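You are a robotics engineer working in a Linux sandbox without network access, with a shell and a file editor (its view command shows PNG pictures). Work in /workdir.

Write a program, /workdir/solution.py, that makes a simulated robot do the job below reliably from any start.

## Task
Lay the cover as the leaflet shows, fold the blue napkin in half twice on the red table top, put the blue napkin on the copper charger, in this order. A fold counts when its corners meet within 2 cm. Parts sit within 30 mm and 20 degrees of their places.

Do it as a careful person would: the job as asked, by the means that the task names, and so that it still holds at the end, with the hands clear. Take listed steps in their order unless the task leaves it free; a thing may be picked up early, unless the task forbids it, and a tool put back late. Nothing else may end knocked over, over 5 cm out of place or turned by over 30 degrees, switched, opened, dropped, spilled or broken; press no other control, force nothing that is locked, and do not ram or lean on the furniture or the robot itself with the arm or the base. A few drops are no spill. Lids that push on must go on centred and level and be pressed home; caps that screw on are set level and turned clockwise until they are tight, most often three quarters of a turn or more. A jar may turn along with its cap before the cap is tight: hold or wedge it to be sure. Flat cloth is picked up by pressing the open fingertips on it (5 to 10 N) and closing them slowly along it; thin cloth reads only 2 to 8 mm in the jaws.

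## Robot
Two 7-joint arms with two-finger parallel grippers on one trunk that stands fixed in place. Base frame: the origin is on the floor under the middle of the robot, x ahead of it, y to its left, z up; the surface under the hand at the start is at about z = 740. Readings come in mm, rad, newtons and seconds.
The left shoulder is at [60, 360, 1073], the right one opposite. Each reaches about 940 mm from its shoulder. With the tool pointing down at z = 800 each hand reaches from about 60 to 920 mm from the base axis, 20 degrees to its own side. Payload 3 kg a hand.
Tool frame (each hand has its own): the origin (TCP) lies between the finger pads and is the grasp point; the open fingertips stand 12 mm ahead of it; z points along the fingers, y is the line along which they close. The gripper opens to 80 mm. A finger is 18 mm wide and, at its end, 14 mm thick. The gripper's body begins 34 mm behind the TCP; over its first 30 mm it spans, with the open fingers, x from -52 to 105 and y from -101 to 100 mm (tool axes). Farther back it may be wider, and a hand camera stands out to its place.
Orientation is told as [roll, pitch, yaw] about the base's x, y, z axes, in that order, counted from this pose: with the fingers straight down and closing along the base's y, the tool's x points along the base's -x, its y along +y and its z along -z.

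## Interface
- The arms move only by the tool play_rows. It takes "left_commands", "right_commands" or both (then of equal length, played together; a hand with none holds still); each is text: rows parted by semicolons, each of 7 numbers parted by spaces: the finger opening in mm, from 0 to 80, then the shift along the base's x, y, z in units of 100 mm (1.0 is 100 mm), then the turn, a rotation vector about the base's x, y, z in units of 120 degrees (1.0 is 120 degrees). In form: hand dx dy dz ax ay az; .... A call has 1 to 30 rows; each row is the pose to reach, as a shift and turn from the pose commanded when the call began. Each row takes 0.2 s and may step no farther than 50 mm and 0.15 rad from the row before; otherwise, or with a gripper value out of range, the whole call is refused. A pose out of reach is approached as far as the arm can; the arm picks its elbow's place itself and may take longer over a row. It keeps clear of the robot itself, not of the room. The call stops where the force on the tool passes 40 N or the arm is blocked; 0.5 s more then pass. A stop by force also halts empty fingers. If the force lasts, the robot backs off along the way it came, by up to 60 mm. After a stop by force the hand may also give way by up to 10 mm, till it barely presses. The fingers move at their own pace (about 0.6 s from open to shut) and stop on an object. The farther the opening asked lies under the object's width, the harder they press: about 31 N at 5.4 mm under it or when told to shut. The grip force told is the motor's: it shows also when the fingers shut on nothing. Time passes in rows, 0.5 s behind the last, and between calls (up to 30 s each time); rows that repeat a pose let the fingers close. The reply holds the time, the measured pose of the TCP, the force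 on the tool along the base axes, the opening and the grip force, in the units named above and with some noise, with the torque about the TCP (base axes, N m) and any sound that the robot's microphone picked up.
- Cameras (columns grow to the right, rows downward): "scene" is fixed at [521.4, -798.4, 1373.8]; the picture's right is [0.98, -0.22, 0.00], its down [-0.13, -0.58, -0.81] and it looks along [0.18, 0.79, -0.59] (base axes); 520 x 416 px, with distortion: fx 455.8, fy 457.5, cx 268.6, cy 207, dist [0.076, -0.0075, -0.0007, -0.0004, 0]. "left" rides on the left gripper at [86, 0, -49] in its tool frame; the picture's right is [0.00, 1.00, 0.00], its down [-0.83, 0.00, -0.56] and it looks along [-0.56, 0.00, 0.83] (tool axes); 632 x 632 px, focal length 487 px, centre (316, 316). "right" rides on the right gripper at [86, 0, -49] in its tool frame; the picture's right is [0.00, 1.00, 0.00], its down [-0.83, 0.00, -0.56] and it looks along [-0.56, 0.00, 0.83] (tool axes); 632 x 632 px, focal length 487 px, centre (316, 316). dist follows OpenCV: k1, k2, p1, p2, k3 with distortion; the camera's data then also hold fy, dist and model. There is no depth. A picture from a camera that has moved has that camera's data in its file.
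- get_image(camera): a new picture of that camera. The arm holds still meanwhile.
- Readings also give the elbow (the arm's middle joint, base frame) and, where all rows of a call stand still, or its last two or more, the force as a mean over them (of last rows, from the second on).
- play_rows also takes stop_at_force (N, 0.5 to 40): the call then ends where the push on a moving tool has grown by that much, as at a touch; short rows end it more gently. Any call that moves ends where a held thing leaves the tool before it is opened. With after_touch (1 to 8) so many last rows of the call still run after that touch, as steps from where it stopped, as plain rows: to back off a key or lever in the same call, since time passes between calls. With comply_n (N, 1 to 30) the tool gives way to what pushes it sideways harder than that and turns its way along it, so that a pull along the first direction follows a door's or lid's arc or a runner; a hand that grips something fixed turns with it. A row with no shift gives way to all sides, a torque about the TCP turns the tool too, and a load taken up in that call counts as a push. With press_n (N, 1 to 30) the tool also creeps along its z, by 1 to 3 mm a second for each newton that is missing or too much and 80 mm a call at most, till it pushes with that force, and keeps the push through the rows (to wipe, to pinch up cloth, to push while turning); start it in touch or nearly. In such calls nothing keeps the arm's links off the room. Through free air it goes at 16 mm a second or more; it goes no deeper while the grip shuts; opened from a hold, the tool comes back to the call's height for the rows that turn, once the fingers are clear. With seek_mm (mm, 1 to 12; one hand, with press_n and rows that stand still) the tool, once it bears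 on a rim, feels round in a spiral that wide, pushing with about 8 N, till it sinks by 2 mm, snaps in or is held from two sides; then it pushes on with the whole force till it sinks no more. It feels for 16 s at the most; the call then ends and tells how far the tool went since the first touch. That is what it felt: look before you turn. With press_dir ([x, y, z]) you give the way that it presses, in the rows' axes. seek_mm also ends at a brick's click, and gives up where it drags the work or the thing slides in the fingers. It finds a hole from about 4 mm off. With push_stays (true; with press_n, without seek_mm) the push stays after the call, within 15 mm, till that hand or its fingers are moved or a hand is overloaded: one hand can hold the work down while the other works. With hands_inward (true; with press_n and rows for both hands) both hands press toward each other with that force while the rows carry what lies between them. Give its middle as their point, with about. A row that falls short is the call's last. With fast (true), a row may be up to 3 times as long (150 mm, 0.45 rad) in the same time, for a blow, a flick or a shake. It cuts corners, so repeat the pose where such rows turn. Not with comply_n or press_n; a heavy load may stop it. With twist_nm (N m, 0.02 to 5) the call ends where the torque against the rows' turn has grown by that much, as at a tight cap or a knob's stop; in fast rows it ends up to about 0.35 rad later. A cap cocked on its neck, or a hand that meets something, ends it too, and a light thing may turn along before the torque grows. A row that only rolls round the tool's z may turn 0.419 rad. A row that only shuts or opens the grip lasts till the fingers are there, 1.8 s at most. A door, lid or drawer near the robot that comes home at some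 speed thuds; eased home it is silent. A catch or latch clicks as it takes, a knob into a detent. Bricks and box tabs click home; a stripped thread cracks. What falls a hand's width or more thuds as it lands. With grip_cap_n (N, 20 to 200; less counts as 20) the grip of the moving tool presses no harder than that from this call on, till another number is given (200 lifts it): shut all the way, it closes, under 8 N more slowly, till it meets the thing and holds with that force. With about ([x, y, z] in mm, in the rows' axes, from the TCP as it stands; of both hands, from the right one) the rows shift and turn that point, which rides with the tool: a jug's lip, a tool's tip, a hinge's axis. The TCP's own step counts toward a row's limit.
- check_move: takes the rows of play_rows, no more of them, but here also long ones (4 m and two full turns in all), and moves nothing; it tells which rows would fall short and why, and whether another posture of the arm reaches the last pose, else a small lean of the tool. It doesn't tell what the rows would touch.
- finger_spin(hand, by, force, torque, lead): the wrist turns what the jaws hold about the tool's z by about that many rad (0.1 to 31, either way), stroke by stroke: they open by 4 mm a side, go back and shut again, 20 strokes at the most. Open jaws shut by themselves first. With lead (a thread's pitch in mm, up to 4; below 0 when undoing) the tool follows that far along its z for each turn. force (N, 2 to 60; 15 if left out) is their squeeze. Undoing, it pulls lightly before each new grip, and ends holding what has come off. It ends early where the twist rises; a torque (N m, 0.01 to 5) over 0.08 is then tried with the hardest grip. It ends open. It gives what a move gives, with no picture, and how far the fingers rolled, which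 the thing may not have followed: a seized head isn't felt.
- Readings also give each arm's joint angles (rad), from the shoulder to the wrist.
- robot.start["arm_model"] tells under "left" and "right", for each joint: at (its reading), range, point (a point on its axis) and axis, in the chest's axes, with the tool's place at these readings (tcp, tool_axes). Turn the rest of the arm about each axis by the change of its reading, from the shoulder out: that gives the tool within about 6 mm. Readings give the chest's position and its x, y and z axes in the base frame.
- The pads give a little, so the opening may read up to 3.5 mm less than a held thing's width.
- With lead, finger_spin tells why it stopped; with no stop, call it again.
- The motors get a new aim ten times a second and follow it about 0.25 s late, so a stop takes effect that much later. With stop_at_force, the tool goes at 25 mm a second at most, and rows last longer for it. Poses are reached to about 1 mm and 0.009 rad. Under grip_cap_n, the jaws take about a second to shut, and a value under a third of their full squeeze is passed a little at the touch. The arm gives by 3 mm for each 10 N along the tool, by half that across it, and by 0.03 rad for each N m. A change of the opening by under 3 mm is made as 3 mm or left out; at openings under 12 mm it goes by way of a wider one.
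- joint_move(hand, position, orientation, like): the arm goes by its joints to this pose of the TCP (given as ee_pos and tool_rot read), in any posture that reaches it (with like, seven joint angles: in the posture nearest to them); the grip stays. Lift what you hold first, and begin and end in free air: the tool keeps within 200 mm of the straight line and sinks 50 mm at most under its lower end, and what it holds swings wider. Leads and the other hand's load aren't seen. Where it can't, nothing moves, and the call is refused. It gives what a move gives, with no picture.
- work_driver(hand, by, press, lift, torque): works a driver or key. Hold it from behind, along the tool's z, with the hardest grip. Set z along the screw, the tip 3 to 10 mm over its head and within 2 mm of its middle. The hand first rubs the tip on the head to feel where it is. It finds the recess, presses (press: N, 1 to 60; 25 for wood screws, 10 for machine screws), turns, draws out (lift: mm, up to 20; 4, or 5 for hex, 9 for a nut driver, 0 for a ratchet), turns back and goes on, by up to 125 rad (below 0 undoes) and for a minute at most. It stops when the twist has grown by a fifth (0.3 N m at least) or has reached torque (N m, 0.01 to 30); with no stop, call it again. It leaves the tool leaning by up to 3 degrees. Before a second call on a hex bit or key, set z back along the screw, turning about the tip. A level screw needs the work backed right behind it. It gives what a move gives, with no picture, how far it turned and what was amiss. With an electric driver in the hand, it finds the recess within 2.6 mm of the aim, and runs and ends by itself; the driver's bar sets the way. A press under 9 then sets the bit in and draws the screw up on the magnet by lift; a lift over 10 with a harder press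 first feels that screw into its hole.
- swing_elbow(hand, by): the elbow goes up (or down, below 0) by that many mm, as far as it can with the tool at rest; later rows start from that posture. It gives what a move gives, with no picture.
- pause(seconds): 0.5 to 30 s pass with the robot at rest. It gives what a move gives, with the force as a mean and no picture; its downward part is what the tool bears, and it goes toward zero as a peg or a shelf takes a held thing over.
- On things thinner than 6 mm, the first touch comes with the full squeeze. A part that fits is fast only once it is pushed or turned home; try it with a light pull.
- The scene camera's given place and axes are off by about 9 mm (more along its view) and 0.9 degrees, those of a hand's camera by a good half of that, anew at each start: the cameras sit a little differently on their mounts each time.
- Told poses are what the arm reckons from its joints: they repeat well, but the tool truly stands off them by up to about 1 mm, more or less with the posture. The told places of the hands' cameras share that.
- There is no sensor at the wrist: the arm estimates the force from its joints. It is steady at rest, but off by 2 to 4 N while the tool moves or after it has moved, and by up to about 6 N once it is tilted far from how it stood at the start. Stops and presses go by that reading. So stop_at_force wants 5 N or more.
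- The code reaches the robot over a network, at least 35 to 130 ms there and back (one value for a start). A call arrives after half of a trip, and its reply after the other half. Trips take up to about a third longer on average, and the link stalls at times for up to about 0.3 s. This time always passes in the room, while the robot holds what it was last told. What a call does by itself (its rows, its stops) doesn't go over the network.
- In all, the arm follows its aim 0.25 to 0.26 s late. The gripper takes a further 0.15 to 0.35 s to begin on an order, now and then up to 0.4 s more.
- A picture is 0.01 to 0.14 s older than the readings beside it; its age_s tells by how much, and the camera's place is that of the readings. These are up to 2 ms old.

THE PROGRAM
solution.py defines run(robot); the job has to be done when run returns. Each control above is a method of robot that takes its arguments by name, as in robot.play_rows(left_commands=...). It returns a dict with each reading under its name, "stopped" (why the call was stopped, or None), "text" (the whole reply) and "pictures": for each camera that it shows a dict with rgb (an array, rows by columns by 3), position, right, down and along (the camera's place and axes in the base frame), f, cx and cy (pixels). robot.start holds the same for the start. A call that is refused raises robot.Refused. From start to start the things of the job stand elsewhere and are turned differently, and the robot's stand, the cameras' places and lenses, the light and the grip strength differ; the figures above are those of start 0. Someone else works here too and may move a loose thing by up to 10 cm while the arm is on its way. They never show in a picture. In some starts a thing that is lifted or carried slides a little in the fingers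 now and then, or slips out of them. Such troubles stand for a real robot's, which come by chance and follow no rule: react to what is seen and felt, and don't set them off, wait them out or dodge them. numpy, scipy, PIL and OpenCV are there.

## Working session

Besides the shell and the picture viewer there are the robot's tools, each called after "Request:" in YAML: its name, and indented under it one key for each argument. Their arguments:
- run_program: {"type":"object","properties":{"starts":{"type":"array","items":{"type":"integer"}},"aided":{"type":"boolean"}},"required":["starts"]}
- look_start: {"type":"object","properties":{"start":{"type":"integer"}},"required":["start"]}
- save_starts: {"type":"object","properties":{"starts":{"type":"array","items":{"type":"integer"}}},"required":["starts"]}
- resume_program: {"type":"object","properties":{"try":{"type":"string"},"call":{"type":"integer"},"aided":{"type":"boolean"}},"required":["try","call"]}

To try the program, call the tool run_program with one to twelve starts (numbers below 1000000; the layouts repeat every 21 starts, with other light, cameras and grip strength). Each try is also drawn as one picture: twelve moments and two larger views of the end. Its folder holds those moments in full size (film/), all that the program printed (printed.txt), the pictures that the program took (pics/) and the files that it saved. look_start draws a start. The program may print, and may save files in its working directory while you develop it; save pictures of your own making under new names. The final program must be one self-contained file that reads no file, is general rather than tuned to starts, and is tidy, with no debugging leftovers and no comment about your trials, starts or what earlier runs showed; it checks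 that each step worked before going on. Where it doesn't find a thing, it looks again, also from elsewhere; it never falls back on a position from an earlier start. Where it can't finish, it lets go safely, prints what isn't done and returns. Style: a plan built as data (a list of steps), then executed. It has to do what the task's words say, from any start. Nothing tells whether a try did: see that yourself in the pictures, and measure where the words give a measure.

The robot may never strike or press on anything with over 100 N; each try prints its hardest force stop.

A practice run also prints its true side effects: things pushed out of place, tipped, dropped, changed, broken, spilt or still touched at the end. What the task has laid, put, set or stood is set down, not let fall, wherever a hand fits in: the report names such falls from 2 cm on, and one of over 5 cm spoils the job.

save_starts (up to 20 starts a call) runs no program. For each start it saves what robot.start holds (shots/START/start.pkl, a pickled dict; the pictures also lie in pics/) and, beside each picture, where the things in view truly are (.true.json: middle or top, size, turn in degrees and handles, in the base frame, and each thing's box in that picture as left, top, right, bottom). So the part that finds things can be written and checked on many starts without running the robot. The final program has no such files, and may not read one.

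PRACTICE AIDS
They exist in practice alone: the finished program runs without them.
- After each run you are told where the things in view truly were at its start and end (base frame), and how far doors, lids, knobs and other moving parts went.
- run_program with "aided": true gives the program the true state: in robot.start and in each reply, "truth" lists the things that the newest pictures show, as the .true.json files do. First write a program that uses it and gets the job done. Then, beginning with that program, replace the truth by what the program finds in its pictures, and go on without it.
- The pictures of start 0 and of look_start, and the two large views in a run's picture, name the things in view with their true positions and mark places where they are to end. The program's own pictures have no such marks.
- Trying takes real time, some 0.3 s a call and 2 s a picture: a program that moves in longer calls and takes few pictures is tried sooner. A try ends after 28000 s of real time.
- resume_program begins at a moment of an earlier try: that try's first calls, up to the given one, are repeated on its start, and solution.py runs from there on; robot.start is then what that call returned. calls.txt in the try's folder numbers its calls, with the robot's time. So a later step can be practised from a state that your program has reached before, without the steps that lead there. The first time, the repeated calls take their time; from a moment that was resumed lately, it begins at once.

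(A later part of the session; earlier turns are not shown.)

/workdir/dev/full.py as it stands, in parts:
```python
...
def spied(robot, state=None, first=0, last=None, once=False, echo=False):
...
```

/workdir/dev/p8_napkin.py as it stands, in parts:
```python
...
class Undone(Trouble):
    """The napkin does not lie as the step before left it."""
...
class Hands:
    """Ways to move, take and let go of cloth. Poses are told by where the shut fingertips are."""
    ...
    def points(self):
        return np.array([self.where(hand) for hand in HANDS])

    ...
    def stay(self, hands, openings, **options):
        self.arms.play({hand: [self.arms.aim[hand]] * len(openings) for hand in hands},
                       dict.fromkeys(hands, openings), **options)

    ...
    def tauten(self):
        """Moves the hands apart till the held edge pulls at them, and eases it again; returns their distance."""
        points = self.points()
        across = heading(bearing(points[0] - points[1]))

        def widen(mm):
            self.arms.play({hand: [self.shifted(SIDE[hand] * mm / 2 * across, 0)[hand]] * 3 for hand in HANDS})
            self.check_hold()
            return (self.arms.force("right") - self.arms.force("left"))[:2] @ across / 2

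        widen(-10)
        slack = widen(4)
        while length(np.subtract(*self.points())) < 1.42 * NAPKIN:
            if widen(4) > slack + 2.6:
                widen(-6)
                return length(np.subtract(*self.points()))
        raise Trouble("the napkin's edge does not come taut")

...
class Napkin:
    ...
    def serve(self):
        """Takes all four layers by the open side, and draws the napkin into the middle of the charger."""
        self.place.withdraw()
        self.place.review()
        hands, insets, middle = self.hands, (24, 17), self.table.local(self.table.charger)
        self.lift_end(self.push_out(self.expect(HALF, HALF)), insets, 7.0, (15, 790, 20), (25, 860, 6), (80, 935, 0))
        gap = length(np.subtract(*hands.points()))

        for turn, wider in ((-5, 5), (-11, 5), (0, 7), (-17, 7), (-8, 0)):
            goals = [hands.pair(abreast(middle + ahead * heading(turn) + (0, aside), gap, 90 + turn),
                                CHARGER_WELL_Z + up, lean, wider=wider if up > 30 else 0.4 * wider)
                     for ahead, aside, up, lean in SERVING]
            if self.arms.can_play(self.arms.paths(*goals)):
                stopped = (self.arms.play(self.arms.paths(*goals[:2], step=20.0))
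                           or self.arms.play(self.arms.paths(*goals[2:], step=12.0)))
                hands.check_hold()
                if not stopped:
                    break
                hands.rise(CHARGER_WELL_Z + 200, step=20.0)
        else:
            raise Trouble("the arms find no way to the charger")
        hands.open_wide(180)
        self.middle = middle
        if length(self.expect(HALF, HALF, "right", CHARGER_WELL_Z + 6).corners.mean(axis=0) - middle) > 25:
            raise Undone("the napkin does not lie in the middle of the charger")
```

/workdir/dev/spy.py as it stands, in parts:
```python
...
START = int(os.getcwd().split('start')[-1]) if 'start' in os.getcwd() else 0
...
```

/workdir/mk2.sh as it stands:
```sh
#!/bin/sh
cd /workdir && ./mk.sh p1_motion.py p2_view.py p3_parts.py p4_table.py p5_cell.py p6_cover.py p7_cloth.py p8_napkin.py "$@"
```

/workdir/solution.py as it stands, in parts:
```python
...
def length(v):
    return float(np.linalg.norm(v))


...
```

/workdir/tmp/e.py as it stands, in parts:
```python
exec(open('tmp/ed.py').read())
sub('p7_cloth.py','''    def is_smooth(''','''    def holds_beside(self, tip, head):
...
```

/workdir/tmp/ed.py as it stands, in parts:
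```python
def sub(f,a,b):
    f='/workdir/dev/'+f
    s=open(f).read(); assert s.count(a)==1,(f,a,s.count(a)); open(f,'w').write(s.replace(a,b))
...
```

```bash
cd /workdir && cat dev/p5_cell.py dev/p6_cover.py
```

```text
# ---------------------------------------------------------------- looking and getting about

TRAVEL_Z = 880.0
REST = {hand: pose((430, 430 * SIDE[hand]), 1050) for hand in HANDS}
# Views of the charger: distance, yaw against the arm's direction, offset of the point looked at.
RIM_VIEWS = ((380, 35, 0), (470, 0, 0), (200, 0, 130), (380, -30, 0), (340, -70, 0), (220, -60, 130))
# Views along the table's edge: the hand, and how far left of the charger it stands.
EDGE_VIEWS = (("right", -130), ("left", 560))
# Points to look at, ahead of and left of the charger.
OVERVIEW = ((110, 500), (110, 260), (130, 20), (130, -220))
SEARCH = [(ahead, left) for ahead in (220, 60, -100) for left in range(-360, 760, 180)]


class Workplace:
    """The arms, their cameras and what they have shown of the table."""

    def __init__(self, robot):
        self.arms, self.table = Arms(robot), Table()
        self.mounts = {hand: NO_MOUNT_ERROR for hand in HANDS}

    def view(self, hand):
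        return View(self.arms.picture(hand), self.mounts[hand])

    def go(self, hand, *poses, **options):
        stopped = self.arms.move(hand, *poses, **options)
        if stopped:
            raise Trouble("the %s hand did not get there (%s)" % (hand, stopped))

    def way_to(self, hand, p):
        """Poses that take the empty hand to p over everything on the table."""
        here, p = self.arms.aim[hand], unwound(hand, p)
        ends = [at_height(q, max(q[2], TRAVEL_Z)) for q in (here, p)]
        if self.table.edge is not None:
            heights, points = self.table.heights(8.0), hand_points(80.0)
            if path_headroom(heights, points, drawn_in(hand, ends)) < 10:
                inside = [q - [max(0.0, q[0] - self.table.charger[0] - 30), 0, -40, 0, 0, 0] for q in ends]
                ends = [ends[0], *inside, ends[1]]
        return drawn_in(hand, [here, *ends, p])[1:] or [p]

    def travel(self, hand, p, opening=80.0):
        """Takes the empty hand to p, by way of its rest if the arm finds no other."""
        self.rest(OTHER[hand])
        if self.arms.move(hand, *self.way_to(hand, p), opening=opening):
            self.rest(hand)
            self.go(hand, *self.way_to(hand, p), opening=opening)

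    def rest(self, *hands):
        for hand in hands:
            stuck = not self.arms.arrived(hand, REST[hand], 10.0) and self.arms.move(hand, *self.way_to(hand, REST[hand]))
            if (stuck or self.arms.wound_up(hand)) and self.arms.aim[hand][2] > TRAVEL_Z - 5:
                self.arms.swing_to(hand, REST[hand])
            if not self.arms.arrived(hand, REST[hand], 10.0):
                raise Trouble("the %s hand did not get to its rest" % hand)

    def withdraw(self):
        """Both hands go to rest: first the one that is farther out, unless the other hems it in."""
        order = sorted(HANDS, key=lambda hand: -self.arms.aim[hand][0])
        with contextlib.suppress(Trouble):
            self.rest(*order)
        self.rest(*order[::-1])

    def vantage(self, hand, target, distance, yaw, pitches):
        """A safe pose within reach from which the hand's camera looks at the target, or None."""
        heights = None if self.table.edge is None else self.table.heights(15.0)
        for pitch in pitches:
            p = unwound(hand, viewpoint(target, distance, yaw, pitch))
            room = math.inf if heights is None else headroom(heights, carried(hand_points(80.0), p))
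            apart = SIDE[hand] * p[1] > -130 or length(p[:2] - REST[OTHER[hand]][:2]) > 330
            if stretch(hand, p) < ARM_REACH - 8 and reachable(hand, p) and apart and room > 20 and p[2] > TABLE_Z + 90:
                return p
        return None

    def look_at(self, xy, distance, hand=None, swing=0.0, pitches=(15, 0, -12, -22)):
        """A view of that point of the table, if possible by the hand named, or else by the nearer one."""
        for h in sorted(HANDS, key=lambda h: (h != hand, length(xy - shoulder(h)[:2]))):
            yaw = swing + 0.6 * bearing(xy - shoulder(h)[:2])
            p = self.vantage(h, with_z(xy, TABLE_Z), distance, yaw, pitches)
            if p is not None:
                self.travel(h, p)
                return self.view(h)
        return None

    def take_stock(self, view):
        """Enters all that a view shows; returns the names of the parts found in it."""
        self.table.note(view)
        charger, found = find_charger(view), set()
        if charger and length(charger[0] - self.table.charger) > 10:
            self.table.move_charger(charger[0])
        for name in PARTS:
            spot = find_part(view, name)
            if spot is not None:
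                self.table.spots[name] = spot
                found.add(name)
            elif name in self.table.spots and not still_there(view, name, self.table.spots[name]):
                del self.table.spots[name]
        return found

    def find_charger(self):
        searches = [lambda h=h: self.view(h) for h in HANDS[::-1]]
        searches += [lambda y=y: self.look_at(np.array([650.0, y]), 480) for y in (-150, 150, -400, 400)]
        for search in searches:
            view = search()
            found = view and find_charger(view)
            if found:
                return found[0]
        raise Trouble("the charger is not to be seen")

    def review(self):
        """Looks at the charger and what stands round it; returns the names of the parts found."""
        view = self.look_at(self.table.from_charger(70, 0), 500, pitches=(15, 22, 0, -12))
        return self.take_stock(view) if view else set()

    def calibrate(self, hand, centre):
        """Finds how this hand's camera sits on its mount; returns the charger's middle and the views."""
        outward, views = bearing(centre - shoulder(hand)[:2]), []
        for distance, swing, offset in RIM_VIEWS:
            yaw = outward + SIDE[hand] * swing
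            p = self.vantage(hand, with_z(centre - offset * heading(yaw), CHARGER_RIM_Z), distance, yaw,
                             (15, 0, -12, -22) if distance > 400 else (0, -12, -22))
            if p is not None:
                self.travel(hand, p)
                views.append(self.view(hand))
                found = None if offset else find_charger(views[-1])
                centre = found[0] if found else centre
        for _ in range(2):
            sightings = [(view, rim_pixels(view, centre)) for view in views]
            sightings = [(view, rim) for view, rim in sightings if len(rim) >= 25]
            if len(sightings) < 3:
                raise Trouble("too few views of the charger's rim")
            mount, centre, misfit = fit_mount(sightings, centre)
            views = [view.remount(mount) for view in views]
        if misfit > 1.5:
            raise Trouble("the views of the charger's rim disagree")
        self.mounts[hand] = mount
        return centre, views

    def find_edge(self):
        views = []
        for hand, left in EDGE_VIEWS:
            self.travel(hand, pose(self.table.charger + (-130, left), 980, -90 * SIDE[hand]))
            views.append(self.view(hand))
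            self.table.note(views[-1])
        if not self.table.find_edge(views):
            raise Trouble("the table's edge is not to be seen")

    def survey(self):
        centre, centres = self.find_charger(), []
        for hand in HANDS[::-1]:
            centre, views = self.calibrate(hand, centre)
            centres.append(centre)
            for view in views:
                self.table.note(view)
        self.table.charger = np.mean(centres, axis=0)
        for point in OVERVIEW:
            view = self.look_at(self.table.from_charger(*point), 480)
            if view:
                self.take_stock(view)
        self.find_edge()
        for name in PARTS:
            if name not in self.table.spots:
                self.search(name, self.hint())

    def search(self, name, near):
        """Looks the table over for a part, beginning near that point."""
        points = sorted((self.table.from_charger(*point) for point in SEARCH), key=lambda xy: length(xy - near))
        for xy in [near] + points:
            view = self.look_at(xy, 380)
            if view and name in self.take_stock(view):
                return
        raise Trouble("the %s is not to be seen" % name)

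    def hint(self):
        """The middle of a small patch of the top that is neither bare nor accounted for."""
        table = self.table
        odd = table.seen & ~table.bare & (table.heights(10.0) <= 0) & table.on_top(table.points, 20)
        labels, count = ndimage.label(morph(odd, cv2.MORPH_OPEN, 5))
        if count == 0:
            return table.charger
        return table.points[labels == np.argmax(np.bincount(labels.ravel())[1:]) + 1].mean(axis=0)


# ---------------------------------------------------------------- laying the cover

# The leaflet's steps in their order: each part's place ahead of and left of the charger's middle.
COVER = {"fork": (-20, 184), "spoon": (-20, -189), "glass": (149, -140),
         "favour box": (159, 129), "tea light": (194, 0)}
PLACE_WITHIN, TURN_WITHIN = 11.0, 7.0
HOVER = 65.0
CARRY_LOW = 18.0
# Detours of a carried part: how far it is drawn toward the robot at the start, the middle and the end of its way.
DETOURS = ((0, 0, 0), (0, 40, 0), (0, -40, 0), (0, 90, 0), (0, -80, 0), (50, 0, 0), (-40, 0, 0), (70, 70, 70), (130, 130, 130))


def sag(name):
    """So much lower a part may come to hang as it slides in the fingers."""
    return PARTS[name].height - (PARTS[name].grip_z - TOUCH_Z)


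class Cover:
    """Brings the loose parts to their places round the charger."""

    def __init__(self, place):
        self.place, self.arms, self.table = place, place.arms, place.table
        self.doubted = {}

    def goals(self):
        return {name: Spot(self.table.from_charger(*at), self.table.ahead) for name, at in COVER.items()}

    def in_place(self, name, slack=1.0):
        spot, goal, symmetry = self.table.spots[name], self.goals()[name], PARTS[name].symmetry
        turn = abs(wrap(spot.yaw - goal.yaw, symmetry)) if symmetry else 0.0
        return length(spot.xy - goal.xy) <= slack * PLACE_WITHIN and turn <= slack * TURN_WITHIN

    def inspect(self, name, hand=None, near=None):
        """Looks closely at a part, and for it if it is not where it was."""
        near = self.table.spots[name].xy if near is None and name in self.table.spots else near
        if near is None:
            near = self.place.hint()
        for distance, swing in ((310, 0), (350, 50), (350, -50)):
            view = self.place.look_at(near, distance, hand, swing, pitches=(10, 0, 20, -12, -22))
            if view and name in self.place.take_stock(view):
                if length(self.table.spots[name].xy - near) < 40:
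                    return
                near = self.table.spots[name].xy
        self.place.search(name, near)

    def lay(self, name):
        """Brings a part to its place, after any earlier one that has left its own."""
        order = list(COVER)
        self.place.review()
        looked, moves = set(), 0
        for _ in range(40):
            for missing in [n for n in order if n not in self.table.spots]:
                self.inspect(missing)
            due = next((n for n in order[:order.index(name)] if not self.in_place(n, slack=2.0)), name)
            if due == name and self.in_place(name, slack=1.0 if moves < 5 else 2.0):
                return
            mover, transfer = Planner(self.table).next_move(due, self.goals(), order[order.index(due) + 1:])
            near = self.table.spots[mover].xy
            if (mover, transfer.hand) in looked:
                looked, moves = set(), moves + 1
                near = (self.pull if isinstance(transfer, Pull) else self.transfer)(mover, transfer)
            self.inspect(mover, transfer.hand, near)
            looked.add((mover, transfer.hand))
        raise Trouble("the %s does not stay in its place" % name)

    def check(self):
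        """Looks at the laid cover, and lays again what has left its place."""
        found = self.place.review()
        for name in COVER:
            if name not in found or not self.in_place(name, slack=1.5):
                self.inspect(name)
            if not self.in_place(name, slack=1.8):
                self.lay(name)

    def release(self):
        """Sets down whatever part is held, where it is."""
        for hand in HANDS:
            if self.arms.opening[hand] == 0 and self.arms.width(hand) > 2.0:
                self.set_down(hand, at_height(self.arms.aim[hand], TOUCH_Z))
                self.arms.grip(hand, min(80.0, self.arms.width(hand) + 14))
                self.arms.move(hand, raised(self.arms.aim[hand], HOVER), step=25.0)

    def has_moved(self, hand, name):
        """Whether the view from over a part fails to show it, unless a closer look has just refuted such a doubt."""
        spot, doubted = self.table.spots[name], self.doubted.pop(name, math.inf)
        if length(doubted - spot.xy) > 10 and not still_there(self.place.view(hand), name, spot):
            self.doubted[name] = spot.xy
        return name in self.doubted

    def pull(self, name, pull):
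        """Draws cutlery nearer; returns where it is to be looked for afterwards."""
        hand, start = pull.hand, self.table.spots[name]
        self.place.travel(hand, raised(pull.start, HOVER))
        if self.has_moved(hand, name):
            return start.xy
        self.arms.grip(hand, 0.0)
        self.arms.move(hand, raised(pull.start, 22.0), step=15.0, stop_at_force=7.0)
        self.arms.move(hand, raised(pull.start, -2.0), step=3.0, stop_at_force=5.0)
        if self.arms.measured(hand)[2] < pull.start[2] + PARTS[name].height:
            self.arms.move(hand, at_height(pull.end, self.arms.aim[hand][2]), step=5.0, press_n=4.0, press_dir=[0, 0, -1])
        self.arms.move(hand, raised(self.arms.aim[hand], HOVER), step=15.0)
        return start.xy + self.arms.aim[hand][:2] - pull.start[:2]

    def transfer(self, name, transfer):
        """One pick and place; returns where the part is to be looked for afterwards."""
        hand, start = transfer.hand, self.table.spots[name]
        way = self.carrying_way(name, transfer)
        self.place.travel(hand, raised(transfer.pick.pose, HOVER), transfer.pick.opening)
        if self.has_moved(hand, name):
            return start.xy
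        try:
            self.pick(hand, name, transfer.pick.pose)
            self.place.go(hand, way[0], step=20.0)
            self.check_hold(hand, name)
            self.place.go(hand, *way[1:])
            self.check_hold(hand, name)
            if self.set_down(hand, transfer.place.pose) > sag(name) + 3.0:
                self.place.go(hand, *way[::-1])
                raise Trouble("something is in the way at its place")
            self.table.spots[name] = transfer.goal
        except Trouble as trouble:
            print("moving the %s: %s" % (name, trouble))
            if self.holds(hand, name):
                self.set_down(hand, at_height(self.arms.aim[hand], transfer.place.pose[2]))
        self.arms.grip(hand, min(80.0, max(transfer.place.opening, self.arms.width(hand))))
        here = self.arms.aim[hand]
        self.arms.move(hand, at_height(here, max(here[2], PARTS[name].grip_z + HOVER)), step=25.0)
        return here[:2]

    def holds(self, hand, name):
        return self.arms.opening[hand] == 0 and self.arms.width(hand) > 0.4 * PARTS[name].width

    def check_hold(self, hand, name):
        if not self.holds(hand, name):
            raise Trouble("it is not in the fingers")

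    def pick(self, hand, name, p):
        self.arms.move(hand, p, step=5.0, stop_at_force=7.0)
        if self.arms.measured(hand)[2] > p[2] + 3.0:
            raise Trouble("the fingers met something on the way down")
        self.arms.grip(hand, 0.0)
        self.check_hold(hand, name)

    def set_down(self, hand, p):
        """Lowers the held part till it stands; returns how far above p that is."""
        for force in (6.0, 9.0):
            self.arms.move(hand, raised(p, -2.0), step=5.0, stop_at_force=force)
            if self.arms.measured(hand)[2] < p[2] + 3.0:
                break
        return self.arms.measured(hand)[2] - p[2]

    def carrying_way(self, name, transfer):
        """A path that keeps the part as low as the things on its way allow, so that it could not fall far."""
        hand, pick, place = transfer.hand, transfer.pick.pose, transfer.place.pose
        foot = with_z(placed(dense(PARTS[name].outline), self.table.spots[name]), TABLE_Z)
        load, gripper = (foot - pick[:3]) @ tool_axes(pick), hand_points(PARTS[name].width)
        under_hand = self.table.heights(8.0, without=(name,), cloth_height=50.0)
        under_load = self.table.heights(12.0, without=(name,), cloth_height=42.0 - sag(name))
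        under_load += sag(name) * (under_load > 0)
        options = []
        for detour in DETOURS:
            bends = np.linspace(pick, place, 3) - np.outer(detour, (1, 0, 0, 0, 0, 0))
            if self.table.on_top(bends[np.flatnonzero(detour), :2], 50).all():
                line = drawn_in(hand, [pick, *bends, place], leg=20.0)
                lifts = [max(CARRY_LOW, 10 - headroom(under_hand, carried(gripper, p)),
                             4 - headroom(under_load, carried(load, p))) for p in line]
                lifts = ndimage.grey_closing(ndimage.maximum_filter1d(lifts, 3), 4, mode="nearest")
                options.append(((lifts ** 2).sum(), [raised(p, lift) for p, lift in zip(line, lifts)]))
        return min(options, key=lambda option: option[0])[1]
```

```bash
cd /workdir && cp -r dev dev_085 && python3 - <<'E'
exec(open('tmp/ed.py').read())
sub('p8_napkin.py','slack + 2.6','slack + 3.0')
sub('p8_napkin.py','''        gap = length(np.subtract(*hands.points()))

        for turn, wider''','''        gap = length(np.subtract(*hands.points()))
        for turn, wider''')
E
cat > dev/e20.py <<'E'


def run(robot):
    kind, state = START % 6 if START >= 6100 else -1, {'n': 0, 'done': False}
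    tauten, plan_of = Hands.tauten, make_plan
    def slipping(self):
        state['n'] += 1
        if not state['done'] and (kind, state['n']) in ((0, 1), (1, 1), (5, 2)):
            state['done'] = True
            hand = 'right' if kind == 1 else 'left'
            print('INJECT', hand)
            self.stay([hand], [25.0] * 4); self.stay([hand], [0.0] * 3)
        return tauten(self)
    Hands.tauten = slipping
    def planned(place):
        plan = plan_of(place)
        plan[6] = plan[6]._replace(attempts=4)
        def spoiled(i, step):
            def f():
                if state['done'] and i > 8 and kind >= 0: return
                step.action()
                if not state['done'] and (kind, i) in ((2, 8), (3, 9), (4, 11)):
                    state['done'] = True
                    raise Undone('INJECT')
            return step._replace(action=f, attempts=2)
        plan[8:12] = [spoiled(i, plan[i]) for i in range(8, 12)]
        return plan
    globals()['make_plan'] = planned
    spied(robot)
E
./mk2.sh p9_job.py spy.py full.py e20.py && python3 -c "import ast;ast.parse(open('solution.py').read())" && python3 -m pyflakes solution.py 2>/dev/null | head
```

```text
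2212 ../solution.py
```

Request:
run_program:
  starts: [6001,6002,6003,6004,6005,6006,6007,6008,6102,6103,6105]
  aided: true

```text
start 6001: the program ran to its end; ended at 1308 s after 600 calls; force stops 0; side effects: none; picture: runs/086_start6001/film.png
truly, at the start (base frame, mm): dessert fork middle [818.0, 240.0, 746.0], turned -72.0 degrees; dessert spoon middle [730.0, 326.0, 747.0], turned -83.0 degrees; blue shot glass middle [734.0, 144.0, 774.0], turned -102.0 degrees; pink favour box middle [872.0, -389.0, 761.0], turned -56.0 degrees; gold tea light middle [762.0, 44.0, 755.0], turned -114.0 degrees; blue napkin middle [588.0, 220.0, 758.0], its own corners [[619.0, 304.0, 742.0], [673.0, 174.0, 741.0], [638.0, 104.0, 741.0], [505.0, 228.0, 741.0]], 29% lying open; red table top top [810.0, 0.0, 740.0], turned -90.0 degrees; cover charger top [650.0, -170.0, 745.0], turned -90.0 degrees; copper charger middle [650.0, -170.0, 747.0], turned -90.0 degrees
truly, at the end (base frame, mm): dessert fork middle [628.0, 14.0, 746.0], turned 0.0 degrees; dessert spoon middle [628.0, -362.0, 747.0], turned 0.0 degrees; blue shot glass middle [800.0, -312.0, 774.0], turned -116.0 degrees; pink favour box middle [804.0, -44.0, 761.0], turned 0.0 degrees; blue napkin middle [611.0, 323.0, 748.0], its own corners [[427.0, 208.0, 729.0], [604.0, 316.0, 741.0], [725.0, 499.0, 757.0], [606.0, 293.0, 741.0]], 42% lying open; red table top top [810.0, 0.0, 740.0], turned -90.0 degrees; cover charger top [650.0, -170.0, 745.0], turned -90.0 degrees
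UNDONE ['F1 16', '9@537 the napkin measures 163 by 180 mm, not 166 by 166', '6@683 the left hand did not get hold of the napkin', '6@938 no corner of the napkin lies free', '6@1207 the napkin does not unfold', '6@1293 the right hand did not get hold of the napkin']

start 6002: the program ran to its end; ended at 312 s after 150 calls; force stops 0; side effects: none; picture: runs/086_start6002/film.png
truly, at the start (base frame, mm): dessert fork middle [882.0, 181.0, 746.0], turned -104.0 degrees; dessert spoon middle [756.0, 204.0, 747.0], turned -93.0 degrees; blue shot glass middle [702.0, 33.0, 774.0], turned -123.0 degrees; pink favour box middle [802.0, -474.0, 761.0], turned -84.0 degrees; gold tea light middle [785.0, -49.0, 755.0], turned -119.0 degrees; blue napkin middle [588.0, 120.0, 758.0], its own corners [[619.0, 205.0, 742.0], [673.0, 74.0, 741.0], [638.0, 4.0, 741.0], [505.0, 128.0, 741.0]], 29% lying open; red table top top [810.0, -100.0, 740.0], turned -90.0 degrees; cover charger top [650.0, -270.0, 745.0], turned -90.0 degrees; copper charger middle [650.0, -270.0, 747.0], turned -90.0 degrees; leaflet middle [1002.0, -267.0, 873.0], turned -88.0 degrees
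truly, at the end (base frame, mm): dessert fork middle [622.0, -86.0, 746.0], turned 0.0 degrees; dessert spoon middle [627.0, -464.0, 747.0], turned 0.0 degrees; blue shot glass middle [798.0, -412.0, 774.0], turned -64.0 degrees; pink favour box middle [812.0, -142.0, 761.0], turned -180.0 degrees; gold tea light middle [866.0, -7.0, 755.0], turned -114.0 degrees; blue napkin middle [588.0, 120.0, 758.0], its own corners [[619.0, 205.0, 742.0], [673.0, 74.0, 741.0], [638.0, 4.0, 741.0], [505.0, 128.0, 741.0]], 29% lying open; red table top top [810.0, -100.0, 740.0], turned -90.0 degrees; cover charger top [650.0, -270.0, 745.0], turned -90.0 degrees; copper charger middle [650.0, -270.0, 747.0], turned -90.0 degrees
UNDONE ['5@300 no way to bring the tea light to its place', '5@305 no way to bring the tea light to its place', '5@309 no way to bring the tea light to its place', '5@312 no way to bring the tea light to its place']

start 6003: the program ran to its end; ended at 763 s after 390 calls; force stops 0; side effects: none; picture: runs/086_start6003/film.png
truly, at the start (base frame, mm): dessert fork middle [851.0, 291.0, 746.0], turned -96.0 degrees; dessert spoon middle [746.0, 280.0, 747.0], turned -112.0 degrees; blue shot glass middle [709.0, 79.0, 774.0], turned -62.0 degrees; pink favour box middle [845.0, -295.0, 761.0], turned -75.0 degrees; gold tea light middle [863.0, -77.0, 755.0], turned -85.0 degrees; blue napkin middle [588.0, 220.0, 758.0], its own corners [[619.0, 304.0, 742.0], [673.0, 174.0, 741.0], [638.0, 104.0, 741.0], [505.0, 228.0, 741.0]], 29% lying open; red table top top [810.0, 0.0, 740.0], turned -90.0 degrees; cover charger top [650.0, -170.0, 745.0], turned -90.0 degrees
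truly, at the end (base frame, mm): dessert fork middle [630.0, 15.0, 746.0], turned 0.0 degrees; dessert spoon middle [626.0, -360.0, 747.0], turned 0.0 degrees; blue shot glass middle [799.0, -311.0, 774.0], turned -92.0 degrees; pink favour box middle [809.0, -42.0, 761.0], turned -90.0 degrees; gold tea light middle [843.0, -172.0, 755.0], turned 155.0 degrees; blue napkin middle [646.0, -164.0, 747.0], its own corners [[563.0, -242.0, 748.0], [563.0, -241.0, 747.0], [560.0, -238.0, 751.0], [564.0, -239.0, 751.0]], 26% lying open; cover charger top [644.0, -168.0, 745.0], turned -88.0 degrees
DONE ['F1 4', 'F2 6', 'F3 5', 'F4 6']

start 6004: the program ran to its end; ended at 718 s after 388 calls; force stops 0; side effects: none; picture: runs/086_start6004/film.png
truly, at the start (base frame, mm): dessert fork middle [845.0, 333.0, 746.0], turned -72.0 degrees; dessert spoon middle [725.0, 281.0, 747.0], turned -84.0 degrees; blue shot glass middle [820.0, 122.0, 774.0], turned -116.0 degrees; pink favour box middle [777.0, -384.0, 761.0], turned -53.0 degrees; gold tea light middle [701.0, 106.0, 755.0], turned -86.0 degrees; blue napkin middle [588.0, 220.0, 758.0], its own corners [[619.0, 304.0, 742.0], [673.0, 174.0, 741.0], [638.0, 104.0, 741.0], [505.0, 228.0, 741.0]], 29% lying open; red table top top [810.0, 0.0, 740.0], turned -90.0 degrees; cover charger top [650.0, -170.0, 745.0], turned -90.0 degrees; copper charger middle [650.0, -170.0, 747.0], turned -90.0 degrees
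truly, at the end (base frame, mm): dessert fork middle [627.0, 14.0, 746.0], turned 0.0 degrees; dessert spoon middle [627.0, -360.0, 747.0], turned -1.0 degrees; blue shot glass middle [795.0, -313.0, 774.0], turned -177.0 degrees; pink favour box middle [807.0, -42.0, 761.0], turned -89.0 degrees; gold tea light middle [844.0, -171.0, 755.0], turned -146.0 degrees; blue napkin middle [644.0, -163.0, 747.0], its own corners [[560.0, -242.0, 748.0], [560.0, -240.0, 747.0], [558.0, -236.0, 750.0], [563.0, -238.0, 750.0]], 26% lying open; red table top top [810.0, 0.0, 740.0], turned -90.0 degrees; cover charger top [642.0, -166.0, 745.0], turned -88.0 degrees
DONE ['F1 7', 'F2 7', 'F3 6', 'F4 7']

start 6005: the program ran to its end; ended at 739 s after 385 calls; force stops 0; side effects: none; picture: runs/086_start6005/film.png
truly, at the start (base frame, mm): dessert fork middle [919.0, 310.0, 746.0], turned -71.0 degrees; dessert spoon middle [759.0, 304.0, 747.0], turned -84.0 degrees; blue shot glass middle [730.0, 100.0, 774.0], turned -95.0 degrees; pink favour box middle [806.0, -434.0, 761.0], turned -113.0 degrees; gold tea light middle [809.0, 76.0, 755.0], turned -112.0 degrees; blue napkin middle [588.0, 220.0, 758.0], its own corners [[619.0, 304.0, 742.0], [673.0, 174.0, 741.0], [638.0, 104.0, 741.0], [505.0, 228.0, 741.0]], 29% lying open; red table top top [810.0, 0.0, 740.0], turned -90.0 degrees; cover charger top [650.0, -170.0, 745.0], turned -90.0 degrees; copper charger middle [650.0, -170.0, 747.0], turned -90.0 degrees
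truly, at the end (base frame, mm): dessert fork middle [630.0, 14.0, 746.0], turned 0.0 degrees; dessert spoon middle [628.0, -362.0, 747.0], turned -1.0 degrees; blue shot glass middle [798.0, -309.0, 774.0], turned -111.0 degrees; pink favour box middle [809.0, -41.0, 761.0], turned 180.0 degrees; gold tea light middle [843.0, -169.0, 755.0], turned 129.0 degrees; blue napkin middle [644.0, -164.0, 747.0], its own corners [[558.0, -242.0, 748.0], [557.0, -238.0, 747.0], [558.0, -237.0, 751.0], [561.0, -238.0, 750.0]], 26% lying open; red table top top [810.0, 0.0, 740.0], turned -90.0 degrees; cover charger top [643.0, -168.0, 745.0], turned -89.0 degrees
DONE ['F1 10', 'F2 8', 'F3 6', 'F4 6']

start 6006: the program ran to its end; ended at 716 s after 375 calls; force stops 0; side effects: none; picture: runs/086_start6006/film.png
truly, at the start (base frame, mm): dessert fork middle [831.0, 275.0, 746.0], turned -92.0 degrees; dessert spoon middle [764.0, 339.0, 747.0], turned -94.0 degrees; blue shot glass middle [736.0, 136.0, 774.0], turned -62.0 degrees; pink favour box middle [856.0, -436.0, 761.0], turned -82.0 degrees; gold tea light middle [813.0, 103.0, 755.0], turned -95.0 degrees; blue napkin middle [588.0, 220.0, 758.0], its own corners [[619.0, 304.0, 742.0], [673.0, 174.0, 741.0], [638.0, 104.0, 741.0], [505.0, 228.0, 741.0]], 29% lying open; red table top top [810.0, 0.0, 740.0], turned -90.0 degrees; cover charger top [650.0, -170.0, 745.0], turned -90.0 degrees; copper charger middle [650.0, -170.0, 747.0], turned -90.0 degrees
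truly, at the end (base frame, mm): dessert fork middle [631.0, 14.0, 746.0], turned -1.0 degrees; dessert spoon middle [628.0, -363.0, 747.0], turned -1.0 degrees; blue shot glass middle [797.0, -311.0, 774.0], turned -78.0 degrees; gold tea light middle [843.0, -172.0, 755.0], turned 177.0 degrees; blue napkin middle [647.0, -163.0, 751.0], its own corners [[555.0, -235.0, 748.0], [639.0, -111.0, 746.0], [551.0, -225.0, 757.0], [555.0, -231.0, 748.0]], 25% lying open; cover charger top [648.0, -169.0, 745.0], turned -89.0 degrees
DONE ['F1 5', 'F2 9', 'F3 8', 'F4 150']

start 6007: the program ran to its end; ended at 606 s after 317 calls; force stops 0; side effects: none; picture: runs/086_start6007/film.png
truly, at the start (base frame, mm): dessert fork middle [843.0, 246.0, 746.0], turned -92.0 degrees; dessert spoon middle [742.0, 292.0, 747.0], turned -111.0 degrees; blue shot glass middle [712.0, 145.0, 774.0], turned -82.0 degrees; pink favour box middle [890.0, -281.0, 761.0], turned -88.0 degrees; gold tea light middle [766.0, 45.0, 755.0], turned -119.0 degrees; blue napkin middle [588.0, 220.0, 758.0], its own corners [[619.0, 304.0, 742.0], [673.0, 174.0, 741.0], [638.0, 104.0, 741.0], [505.0, 228.0, 741.0]], 29% lying open; red table top top [810.0, 0.0, 740.0], turned -90.0 degrees; cover charger top [650.0, -170.0, 745.0], turned -90.0 degrees; copper charger middle [650.0, -170.0, 747.0], turned -90.0 degrees
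truly, at the end (base frame, mm): dessert fork middle [632.0, 5.0, 746.0], turned -1.0 degrees; dessert spoon middle [627.0, 20.0, 747.0], turned 2.0 degrees; blue shot glass middle [712.0, 145.0, 774.0], turned -82.0 degrees; pink favour box middle [890.0, -281.0, 761.0], turned -88.0 degrees; gold tea light middle [766.0, 45.0, 755.0], turned -119.0 degrees; blue napkin middle [588.0, 220.0, 758.0], its own corners [[619.0, 304.0, 742.0], [673.0, 174.0, 741.0], [638.0, 104.0, 741.0], [505.0, 228.0, 741.0]], 29% lying open; cover charger top [650.0, -170.0, 745.0], turned -90.0 degrees
UNDONE ['2@249 the fork is not to be seen', '2@360 the spoon is not to be seen', '2@483 the spoon is not to be seen', '2@606 the spoon is not to be seen']

start 6008: the program ran to its end; ended at 1036 s after 564 calls; force stops 0; side effects: none; picture: runs/086_start6008/film.png
truly, at the start (base frame, mm): dessert fork middle [859.0, 298.0, 746.0], turned -75.0 degrees; dessert spoon middle [742.0, 292.0, 747.0], turned -87.0 degrees; blue shot glass middle [748.0, 29.0, 774.0], turned -87.0 degrees; pink favour box middle [903.0, -400.0, 761.0], turned -60.0 degrees; gold tea light middle [810.0, 65.0, 755.0], turned -94.0 degrees; blue napkin middle [588.0, 220.0, 758.0], its own corners [[619.0, 304.0, 742.0], [673.0, 174.0, 741.0], [638.0, 104.0, 741.0], [505.0, 228.0, 741.0]], 29% lying open; red table top top [810.0, 0.0, 740.0], turned -90.0 degrees; cover charger top [650.0, -170.0, 745.0], turned -90.0 degrees; copper charger middle [650.0, -170.0, 747.0], turned -90.0 degrees
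truly, at the end (base frame, mm): dessert fork middle [635.0, 3.0, 746.0], turned 4.0 degrees; dessert spoon middle [621.0, -362.0, 747.0], turned 0.0 degrees; blue shot glass middle [798.0, -310.0, 774.0], turned -103.0 degrees; pink favour box middle [804.0, -41.0, 761.0], turned -84.0 degrees; gold tea light middle [842.0, -170.0, 755.0], turned 162.0 degrees; blue napkin middle [643.0, -168.0, 748.0], its own corners [[549.0, -230.0, 755.0], [549.0, -229.0, 749.0], [552.0, -231.0, 762.0], [553.0, -231.0, 761.0]], 26% lying open; red table top top [810.0, 0.0, 740.0], turned -90.0 degrees; cover charger top [650.0, -170.0, 745.0], turned -90.0 degrees
DONE ['2@236 the spoon is not to be seen', '2@353 the spoon is not to be seen', '2@473 the spoon is not to be seen', 'F1 7', 'F2 9', 'F3 10', 'F4 13']

start 6102: the program ran to its end; ended at 840 s after 392 calls; force stops 0; side effects: none; picture: runs/086_start6102/film.png
truly, at the start (base frame, mm): dessert fork middle [841.0, 216.0, 746.0], turned -107.0 degrees; dessert spoon middle [721.0, 243.0, 747.0], turned -83.0 degrees; blue shot glass middle [703.0, 57.0, 774.0], turned -76.0 degrees; pink favour box middle [738.0, -407.0, 761.0], turned -91.0 degrees; gold tea light middle [803.0, 57.0, 755.0], turned -71.0 degrees; blue napkin middle [588.0, 220.0, 758.0], its own corners [[619.0, 304.0, 742.0], [673.0, 174.0, 741.0], [638.0, 104.0, 741.0], [505.0, 228.0, 741.0]], 29% lying open; red table top top [810.0, 0.0, 740.0], turned -90.0 degrees; cover charger top [650.0, -170.0, 745.0], turned -90.0 degrees; copper charger middle [650.0, -170.0, 747.0], turned -90.0 degrees
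truly, at the end (base frame, mm): dessert fork middle [627.0, 14.0, 746.0], turned -1.0 degrees; dessert spoon middle [627.0, -363.0, 747.0], turned -1.0 degrees; blue shot glass middle [798.0, -312.0, 774.0], turned -106.0 degrees; pink favour box middle [809.0, -42.0, 761.0], turned -180.0 degrees; gold tea light middle [842.0, -170.0, 755.0], turned -101.0 degrees; blue napkin middle [760.0, 255.0, 752.0], its own corners [[732.0, 38.0, 755.0], [672.0, 318.0, 741.0], [806.0, 284.0, 741.0], [681.0, 316.0, 741.0]], 24% lying open; red table top top [810.0, 0.0, 740.0], turned -90.0 degrees; cover charger top [650.0, -170.0, 745.0], turned -90.0 degrees
UNDONE ['6@395 the napkin is not in the left hand', '6@497 the left hand did not get hold of the napkin', '6@640 no corner of the napkin lies free', '6@828 no corner of the napkin lies free']

start 6103: the program ran to its end; ended at 1130 s after 528 calls; force stops 1, the hardest at 40 N; side effects: none; picture: runs/086_start6103/film.png
truly, at the start (base frame, mm): dessert fork middle [850.0, 287.0, 746.0], turned -96.0 degrees; dessert spoon middle [761.0, 247.0, 747.0], turned -101.0 degrees; blue shot glass middle [680.0, 106.0, 774.0], turned -60.0 degrees; pink favour box middle [670.0, -462.0, 761.0], turned -80.0 degrees; gold tea light middle [842.0, -21.0, 755.0], turned -86.0 degrees; blue napkin middle [588.0, 220.0, 758.0], its own corners [[619.0, 304.0, 742.0], [673.0, 174.0, 741.0], [638.0, 104.0, 741.0], [505.0, 228.0, 741.0]], 29% lying open; red table top top [810.0, 0.0, 740.0], turned -90.0 degrees; cover charger top [650.0, -170.0, 745.0], turned -90.0 degrees; copper charger middle [650.0, -170.0, 747.0], turned -90.0 degrees
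truly, at the end (base frame, mm): dessert fork middle [628.0, 14.0, 746.0], turned 0.0 degrees; dessert spoon middle [624.0, -359.0, 747.0], turned 0.0 degrees; blue shot glass middle [798.0, -310.0, 774.0], turned -31.0 degrees; pink favour box middle [805.0, -40.0, 761.0], turned -89.0 degrees; gold tea light middle [841.0, -171.0, 755.0], turned -101.0 degrees; blue napkin middle [670.0, 369.0, 747.0], its own corners [[686.0, 470.0, 752.0], [586.0, 339.0, 756.0], [590.0, 159.0, 752.0], [686.0, 424.0, 740.0]], 39% lying open; red table top top [810.0, 0.0, 740.0], turned -90.0 degrees; cover charger top [650.0, -170.0, 745.0], turned -90.0 degrees
UNDONE ['2@282 the fork is not to be seen', '6@510 the napkin is not in the right hand', '6@689 no corner of the napkin lies free', '6@911 the napkin does not unfold', '6@1121 the napkin does not unfold']

start 6105: the program ran to its end; ended at 1265 s after 567 calls; force stops 4, the hardest at 42 N; side effects: none; picture: runs/086_start6105/film.png
truly, at the start (base frame, mm): dessert fork middle [820.0, 270.0, 746.0], turned -93.0 degrees; dessert spoon middle [899.0, 374.0, 747.0], turned -91.0 degrees; blue shot glass middle [742.0, 152.0, 774.0], turned -56.0 degrees; pink favour box middle [687.0, -308.0, 761.0], turned -95.0 degrees; gold tea light middle [821.0, 135.0, 755.0], turned -104.0 degrees; blue napkin middle [588.0, 320.0, 758.0], its own corners [[619.0, 404.0, 742.0], [673.0, 274.0, 741.0], [638.0, 204.0, 741.0], [505.0, 328.0, 741.0]], 29% lying open; red table top top [810.0, 100.0, 740.0], turned -90.0 degrees; cover charger top [650.0, -70.0, 745.0], turned -90.0 degrees; copper charger middle [650.0, -70.0, 747.0], turned -90.0 degrees
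truly, at the end (base frame, mm): dessert fork middle [627.0, 114.0, 746.0], turned 0.0 degrees; dessert spoon middle [629.0, -259.0, 747.0], turned 0.0 degrees; blue shot glass middle [797.0, -212.0, 774.0], turned -87.0 degrees; pink favour box middle [810.0, 58.0, 761.0], turned -1.0 degrees; gold tea light middle [841.0, -72.0, 755.0], turned -45.0 degrees; blue napkin middle [680.0, 475.0, 749.0], its own corners [[641.0, 397.0, 765.0], [572.0, 439.0, 740.0], [768.0, 635.0, 747.0], [674.0, 472.0, 752.0]], 30% lying open; red table top top [810.0, 100.0, 740.0], turned -90.0 degrees; cover charger top [650.0, -70.0, 745.0], turned -90.0 degrees
UNDONE ['F1 7', '9@577 INJECT', '6@782 the right hand did not get hold of the napkin', '6@886 the right hand did not get hold of the napkin', '6@1007 the right hand did not get hold of the napkin', '6@1242 the right hand did not get hold of the napkin']
```

```bash
cd /workdir; for r in 6002 6007 6008 6103; do echo "=== $r"; grep -v '^   can' runs/086_start$r/log.txt | head -40 | cut -c1-230; done
```

```text
=== 6002
== 0 look the table over  call 0 T 0
== 1 lay the fork  call 37 T 58
  72 pull fork Spot(xy=array([882., 179.]), yaw=np.float64(-103.82448885728871)) [891, 187, 758, 0, 20, -192] [818, 203, 758, 0, 20, -192]
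  98 fork left c65 [815, 174, -59]->[630, -86, 0] lift [32, 32, 84, 84, 84, 30]
== 2 lay the spoon  call 63 T 119
  137 spoon left c58 [759, 203, -91]->[630, -40, 0] lift [18, 18, 30, 86, 86, 86]
  179 spoon right c60 [632, -37, 2]->[631, -459, 0] lift [32, 33, 33, 33, 31, 32, 35, 35]
== 3 lay the glass  call 99 T 206
  214 glass right c45 [704, 34, 0]->[800, -409, 0] lift [18, 52, 52, 53, 53, 53, 53, 53, 53]
== 4 lay the favour box  call 114 T 238
  245 favour box right c79 [805, -474, 7]->[809, -140, 0] lift [102, 49, 49, 49, 49, 46, 41, 47, 49, 49, 49]
== 5 lay the tea light  call 130 T 274
  282 tea light right c60 [787, -48, 0]->[844, -269, 0] lift [47, 47, 43, 43, 43, 43]
moving the tea light: it is not in the fingers
lay the tea light: no way to bring the tea light to its place
== 5 lay the tea light  call 144 T 300
lay the tea light: no way to bring the tea light to its place
== 5 lay the tea light  call 146 T 305
lay the tea light: no way to bring the tea light to its place
== 5 lay the tea light  call 148 T 309
lay the tea light: no way to bring the tea light to its place
=== 6007
== 0 look the table over  call 0 T 0
== 1 lay the fork  call 39 T 57
  72 fork left c79 [843, 243, -91]->[631, 14, 0] lift [18, 18, 38, 44, 85, 85, 47]
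== 2 lay the spoon  call 57 T 97
  117 fork left c71 [746, 289, -106]->[631, 14, 0] lift [58, 58, 58, 58, 58, 58, 18, 18, 18]
lay the spoon: the fork is not to be seen
== 2 lay the spoon  call 136 T 249
lay the spoon: the spoon is not to be seen
== 2 lay the spoon  call 193 T 360
lay the spoon: the spoon is not to be seen
== 2 lay the spoon  call 255 T 483
lay the spoon: the spoon is not to be seen
=== 6008
== 0 look the table over  call 0 T 0
== 1 lay the fork  call 39 T 56
  71 fork left c114 [861, 298, -75]->[630, 14, 0] lift [18, 18, 32, 46, 57, 57, 57, 46, 15, 86]
== 2 lay the spoon  call 57 T 98
  117 fork left c98 [747, 295, -83]->[630, 14, 0] lift [32, 32, 46, 46, 84, 84, 84]
lay the spoon: the spoon is not to be seen
== 2 lay the spoon  call 130 T 236
lay the spoon: the spoon is not to be seen
== 2 lay the spoon  call 194 T 353
lay the spoon: the spoon is not to be seen
== 2 lay the spoon  call 259 T 473
  490 spoon right c101 [643, 11, 0]->[631, -359, 0] lift [86, 33, 33, 33, 33, 33, 35]
== 3 lay the glass  call 278 T 513
  520 glass right c54 [750, 29, 0]->[800, -310, 0] lift [52, 52, 53, 53, 53, 53, 18]
== 4 lay the favour box  call 293 T 542
  551 favour box right c128 [907, -401, 30]->[810, -41, 0] lift [18, 53, 58, 58, 61, 18, 18]
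== 5 lay the tea light  call 308 T 574
  585 tea light left c71 [812, 65, 0]->[710, 60, 0] lift [18, 18, 18]
  613 tea light right c80 [713, 62, 0]->[845, -170, 0] lift [43, 43, 43, 43, 43, 43]
== 6 spread the napkin  call 338 T 634
  look 642 [[36, 458], [21, 299], [185, 268], [235, 460]] size 181 178 turn -8 miss [19, 33, 9, 21] fill 0.94
    T 642  [[173, 475, 2], [222, 344, 1], [187, 274, 1], [54, 398, 1]] open 0.29 top 58 sides [141, 139, 78, 181] max 201
  corners left [([220, 340], 164, 93, [40, 40], 0.1), ([187, 275], 140, 81, [30, 75], 0.01), ([218, 402], -169, 71, [16, 30], 0.05), ([97, 273], 51, 101, [22, 75], 0.18)]
  corners left [([325, 369], -165, 92, [30, 75], 0.02), ([249, 446], -161, 107, [16, 22], 0.17)]
  pinch left True [289, 367, -121] 2.2 0.0
  corners right [([187, 245], 121, 85, [75, 75], 0.01)]
  pinch right True [162, 271, 77] 2.2 0.0
  take_corners True area 0.27
  taut 293 [[100, 539], [100, 246]]
    T 718  [[92, 558, 31], [112, 559, 313], [108, 224, 312], [113, 252, 37]] open 0.06 top 338 sides [306, 282, 335, 276] max 436
  forces [-1.2, -0.7] [0.3, 0.4, -0.2, -0.3, 0.8, 3.5, -1.2]
  let go [[305, 535], [305, 256]] [2.2, 1.8]
    T 725 held [[18, 568, 4], [320, 557, 33], [319, 234, 35], [22, 241, 4]] open 0.88 top 52 sides [327, 303, 323, 298] max 451
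  look 738 [[19, 567], [21, 240], [337, 228], [343, 562]] size 320 331 turn -1 miss [1, 5, 11, 7] fill 0.94
    T 738  [[18, 568, 4], [347, 557, 1], [341, 236, 1], [22, 241, 4]] open 0.92 top 26 sides [327, 329, 321, 319] max 463
== 7 check the cover before folding  call 397 T 738
== 8 fold the napkin in half  call 400 T 743
  look 751 [[20, 567], [21, 240], [338, 227], [343, 562]] size 320 332 turn -1 miss [1, 5, 12, 8] fill 0.94
    T 751  [[18, 568, 4], [347, 557, 1], [341, 236, 1], [22, 241, 4]] open 0.92 top 26 sides [327, 329, 321, 319] max 463
    end [-18, 565] expected [-18, 567]
=== 6103
== 0 look the table over  call 0 T 0
== 1 lay the fork  call 51 T 76
  94 fork left c106 [851, 285, -96]->[630, 14, 0] lift [18, 32, 32, 35, 85, 85, 41]
== 2 lay the spoon  call 70 T 118
  142 fork left c95 [765, 247, -97]->[630, 14, 0] lift [32, 32, 32, 84, 84, 76, 30]
lay the spoon: the fork is not to be seen
== 2 lay the spoon  call 155 T 282
  298 spoon right c120 [639, 14, 0]->[631, -359, 0] lift [32, 32, 32, 31, 31, 32, 32]
== 3 lay the glass  call 174 T 321
  328 glass right c49 [682, 107, 0]->[800, -309, 0] lift [52, 52, 53, 53, 53, 53, 53, 53]
== 4 lay the favour box  call 189 T 351
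  359 tea light right c125 [845, -21, 0]->[750, 80, 0] lift [18, 18, 18]
  392 favour box right c74 [674, -462, 10]->[809, -40, 0] lift [49, 49, 49, 49, 49, 49, 49, 49]
== 5 lay the tea light  call 218 T 414
  422 tea light right c77 [751, 81, 0]->[844, -169, 0] lift [42, 42, 43, 43, 43, 43]
== 6 spread the napkin  call 233 T 443
  look 452 [[35, 458], [21, 298], [184, 268], [235, 462]] size 182 180 turn -8 miss [20, 33, 9, 16] fill 0.94
    T 452  [[169, 474, 2], [222, 344, 1], [187, 274, 1], [54, 399, 1]] open 0.29 top 56 sides [137, 140, 78, 181] max 200
  corners left [([219, 340], 165, 95, [40, 40], 0.08), ([187, 274], 141, 80, [30, 75], 0.01), ([217, 401], -172, 76, [22, 30], 0.05), ([227, 419], 119, 74, [16, 16], 0.1), ([93, 272], 47, 93, [16, 75], 0.18), ([44, 314], 85, 64, [
  corners left [([324, 373], -164, 93, [30, 75], 0.01), ([250, 442], 168, 100, [22, 22], 0.12), ([181, 241], 122, 85, [55, 75], 0.02)]
  pinch left True [288, 370, -119] 2.4 0.0
  corners right [([177, 238], 116, 85, [75, 75], 0.01)]
  pinch right True [155, 266, 72] 2.4 0.0
  take_corners True area 0.28
INJECT right
spread the napkin: the napkin is not in the right hand
  let go [[230, 356], [-23, -259]] [2.4, 0.0]
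    T 522 held [[153, 377, 1], [235, 378, 25], [138, 285, 6], [21, 290, 0]] open 0.25 top 66 sides [158, 85, 135, 117] max 233
== 6 spread the napkin  call 275 T 530
  look 533 [[-27, 380], [-18, 253], [254, 314], [239, 384]] size 269 98 turn 14 miss [25, 23, 18, 10] fill 1.03
    T 533  [[153, 377, 1], [246, 370, 1], [138, 285, 6], [21, 290, 0]] open 0.25 top 63 sides [158, 93, 137, 117] max 239
  pinch left True [29, 317, -147] 1.6 0.0
  glance right area 0.30 len 255 [([297, 440], [75, 75], 0.03), ([117, 438], [55, 55], 0.01)]
    T 563  [[189, 582, 9], [213, 459, 1], [115, 438, 1], [144, 566, 9]] open 0.33 top 64 sides [47, 125, 100, 131] max 161
  let go [[292, 626], [13, 318]] [1.6, 80.0]
    T 563 held [[189, 582, 9], [213, 459, 1], [115, 438, 1], [144, 566, 9]] open 0.33 top 64 sides [47, 125, 100, 131] max 161
  pinch left True [143, 465, -137] 2.0 0.0
  glance right area 0.41 len 368 [([228, 362], [75, 75], 0.08), ([54, 345], [55, 75], 0.03)]
    T 596  [[50, 344, 1], [114, 452, 4], [271, 595, 62], [162, 430, 2]] open 0.42 top 62 sides [141, 126, 219, 206] max 340
  let go [[292, 626], [13, 318]] [2.0, 80.0]
```

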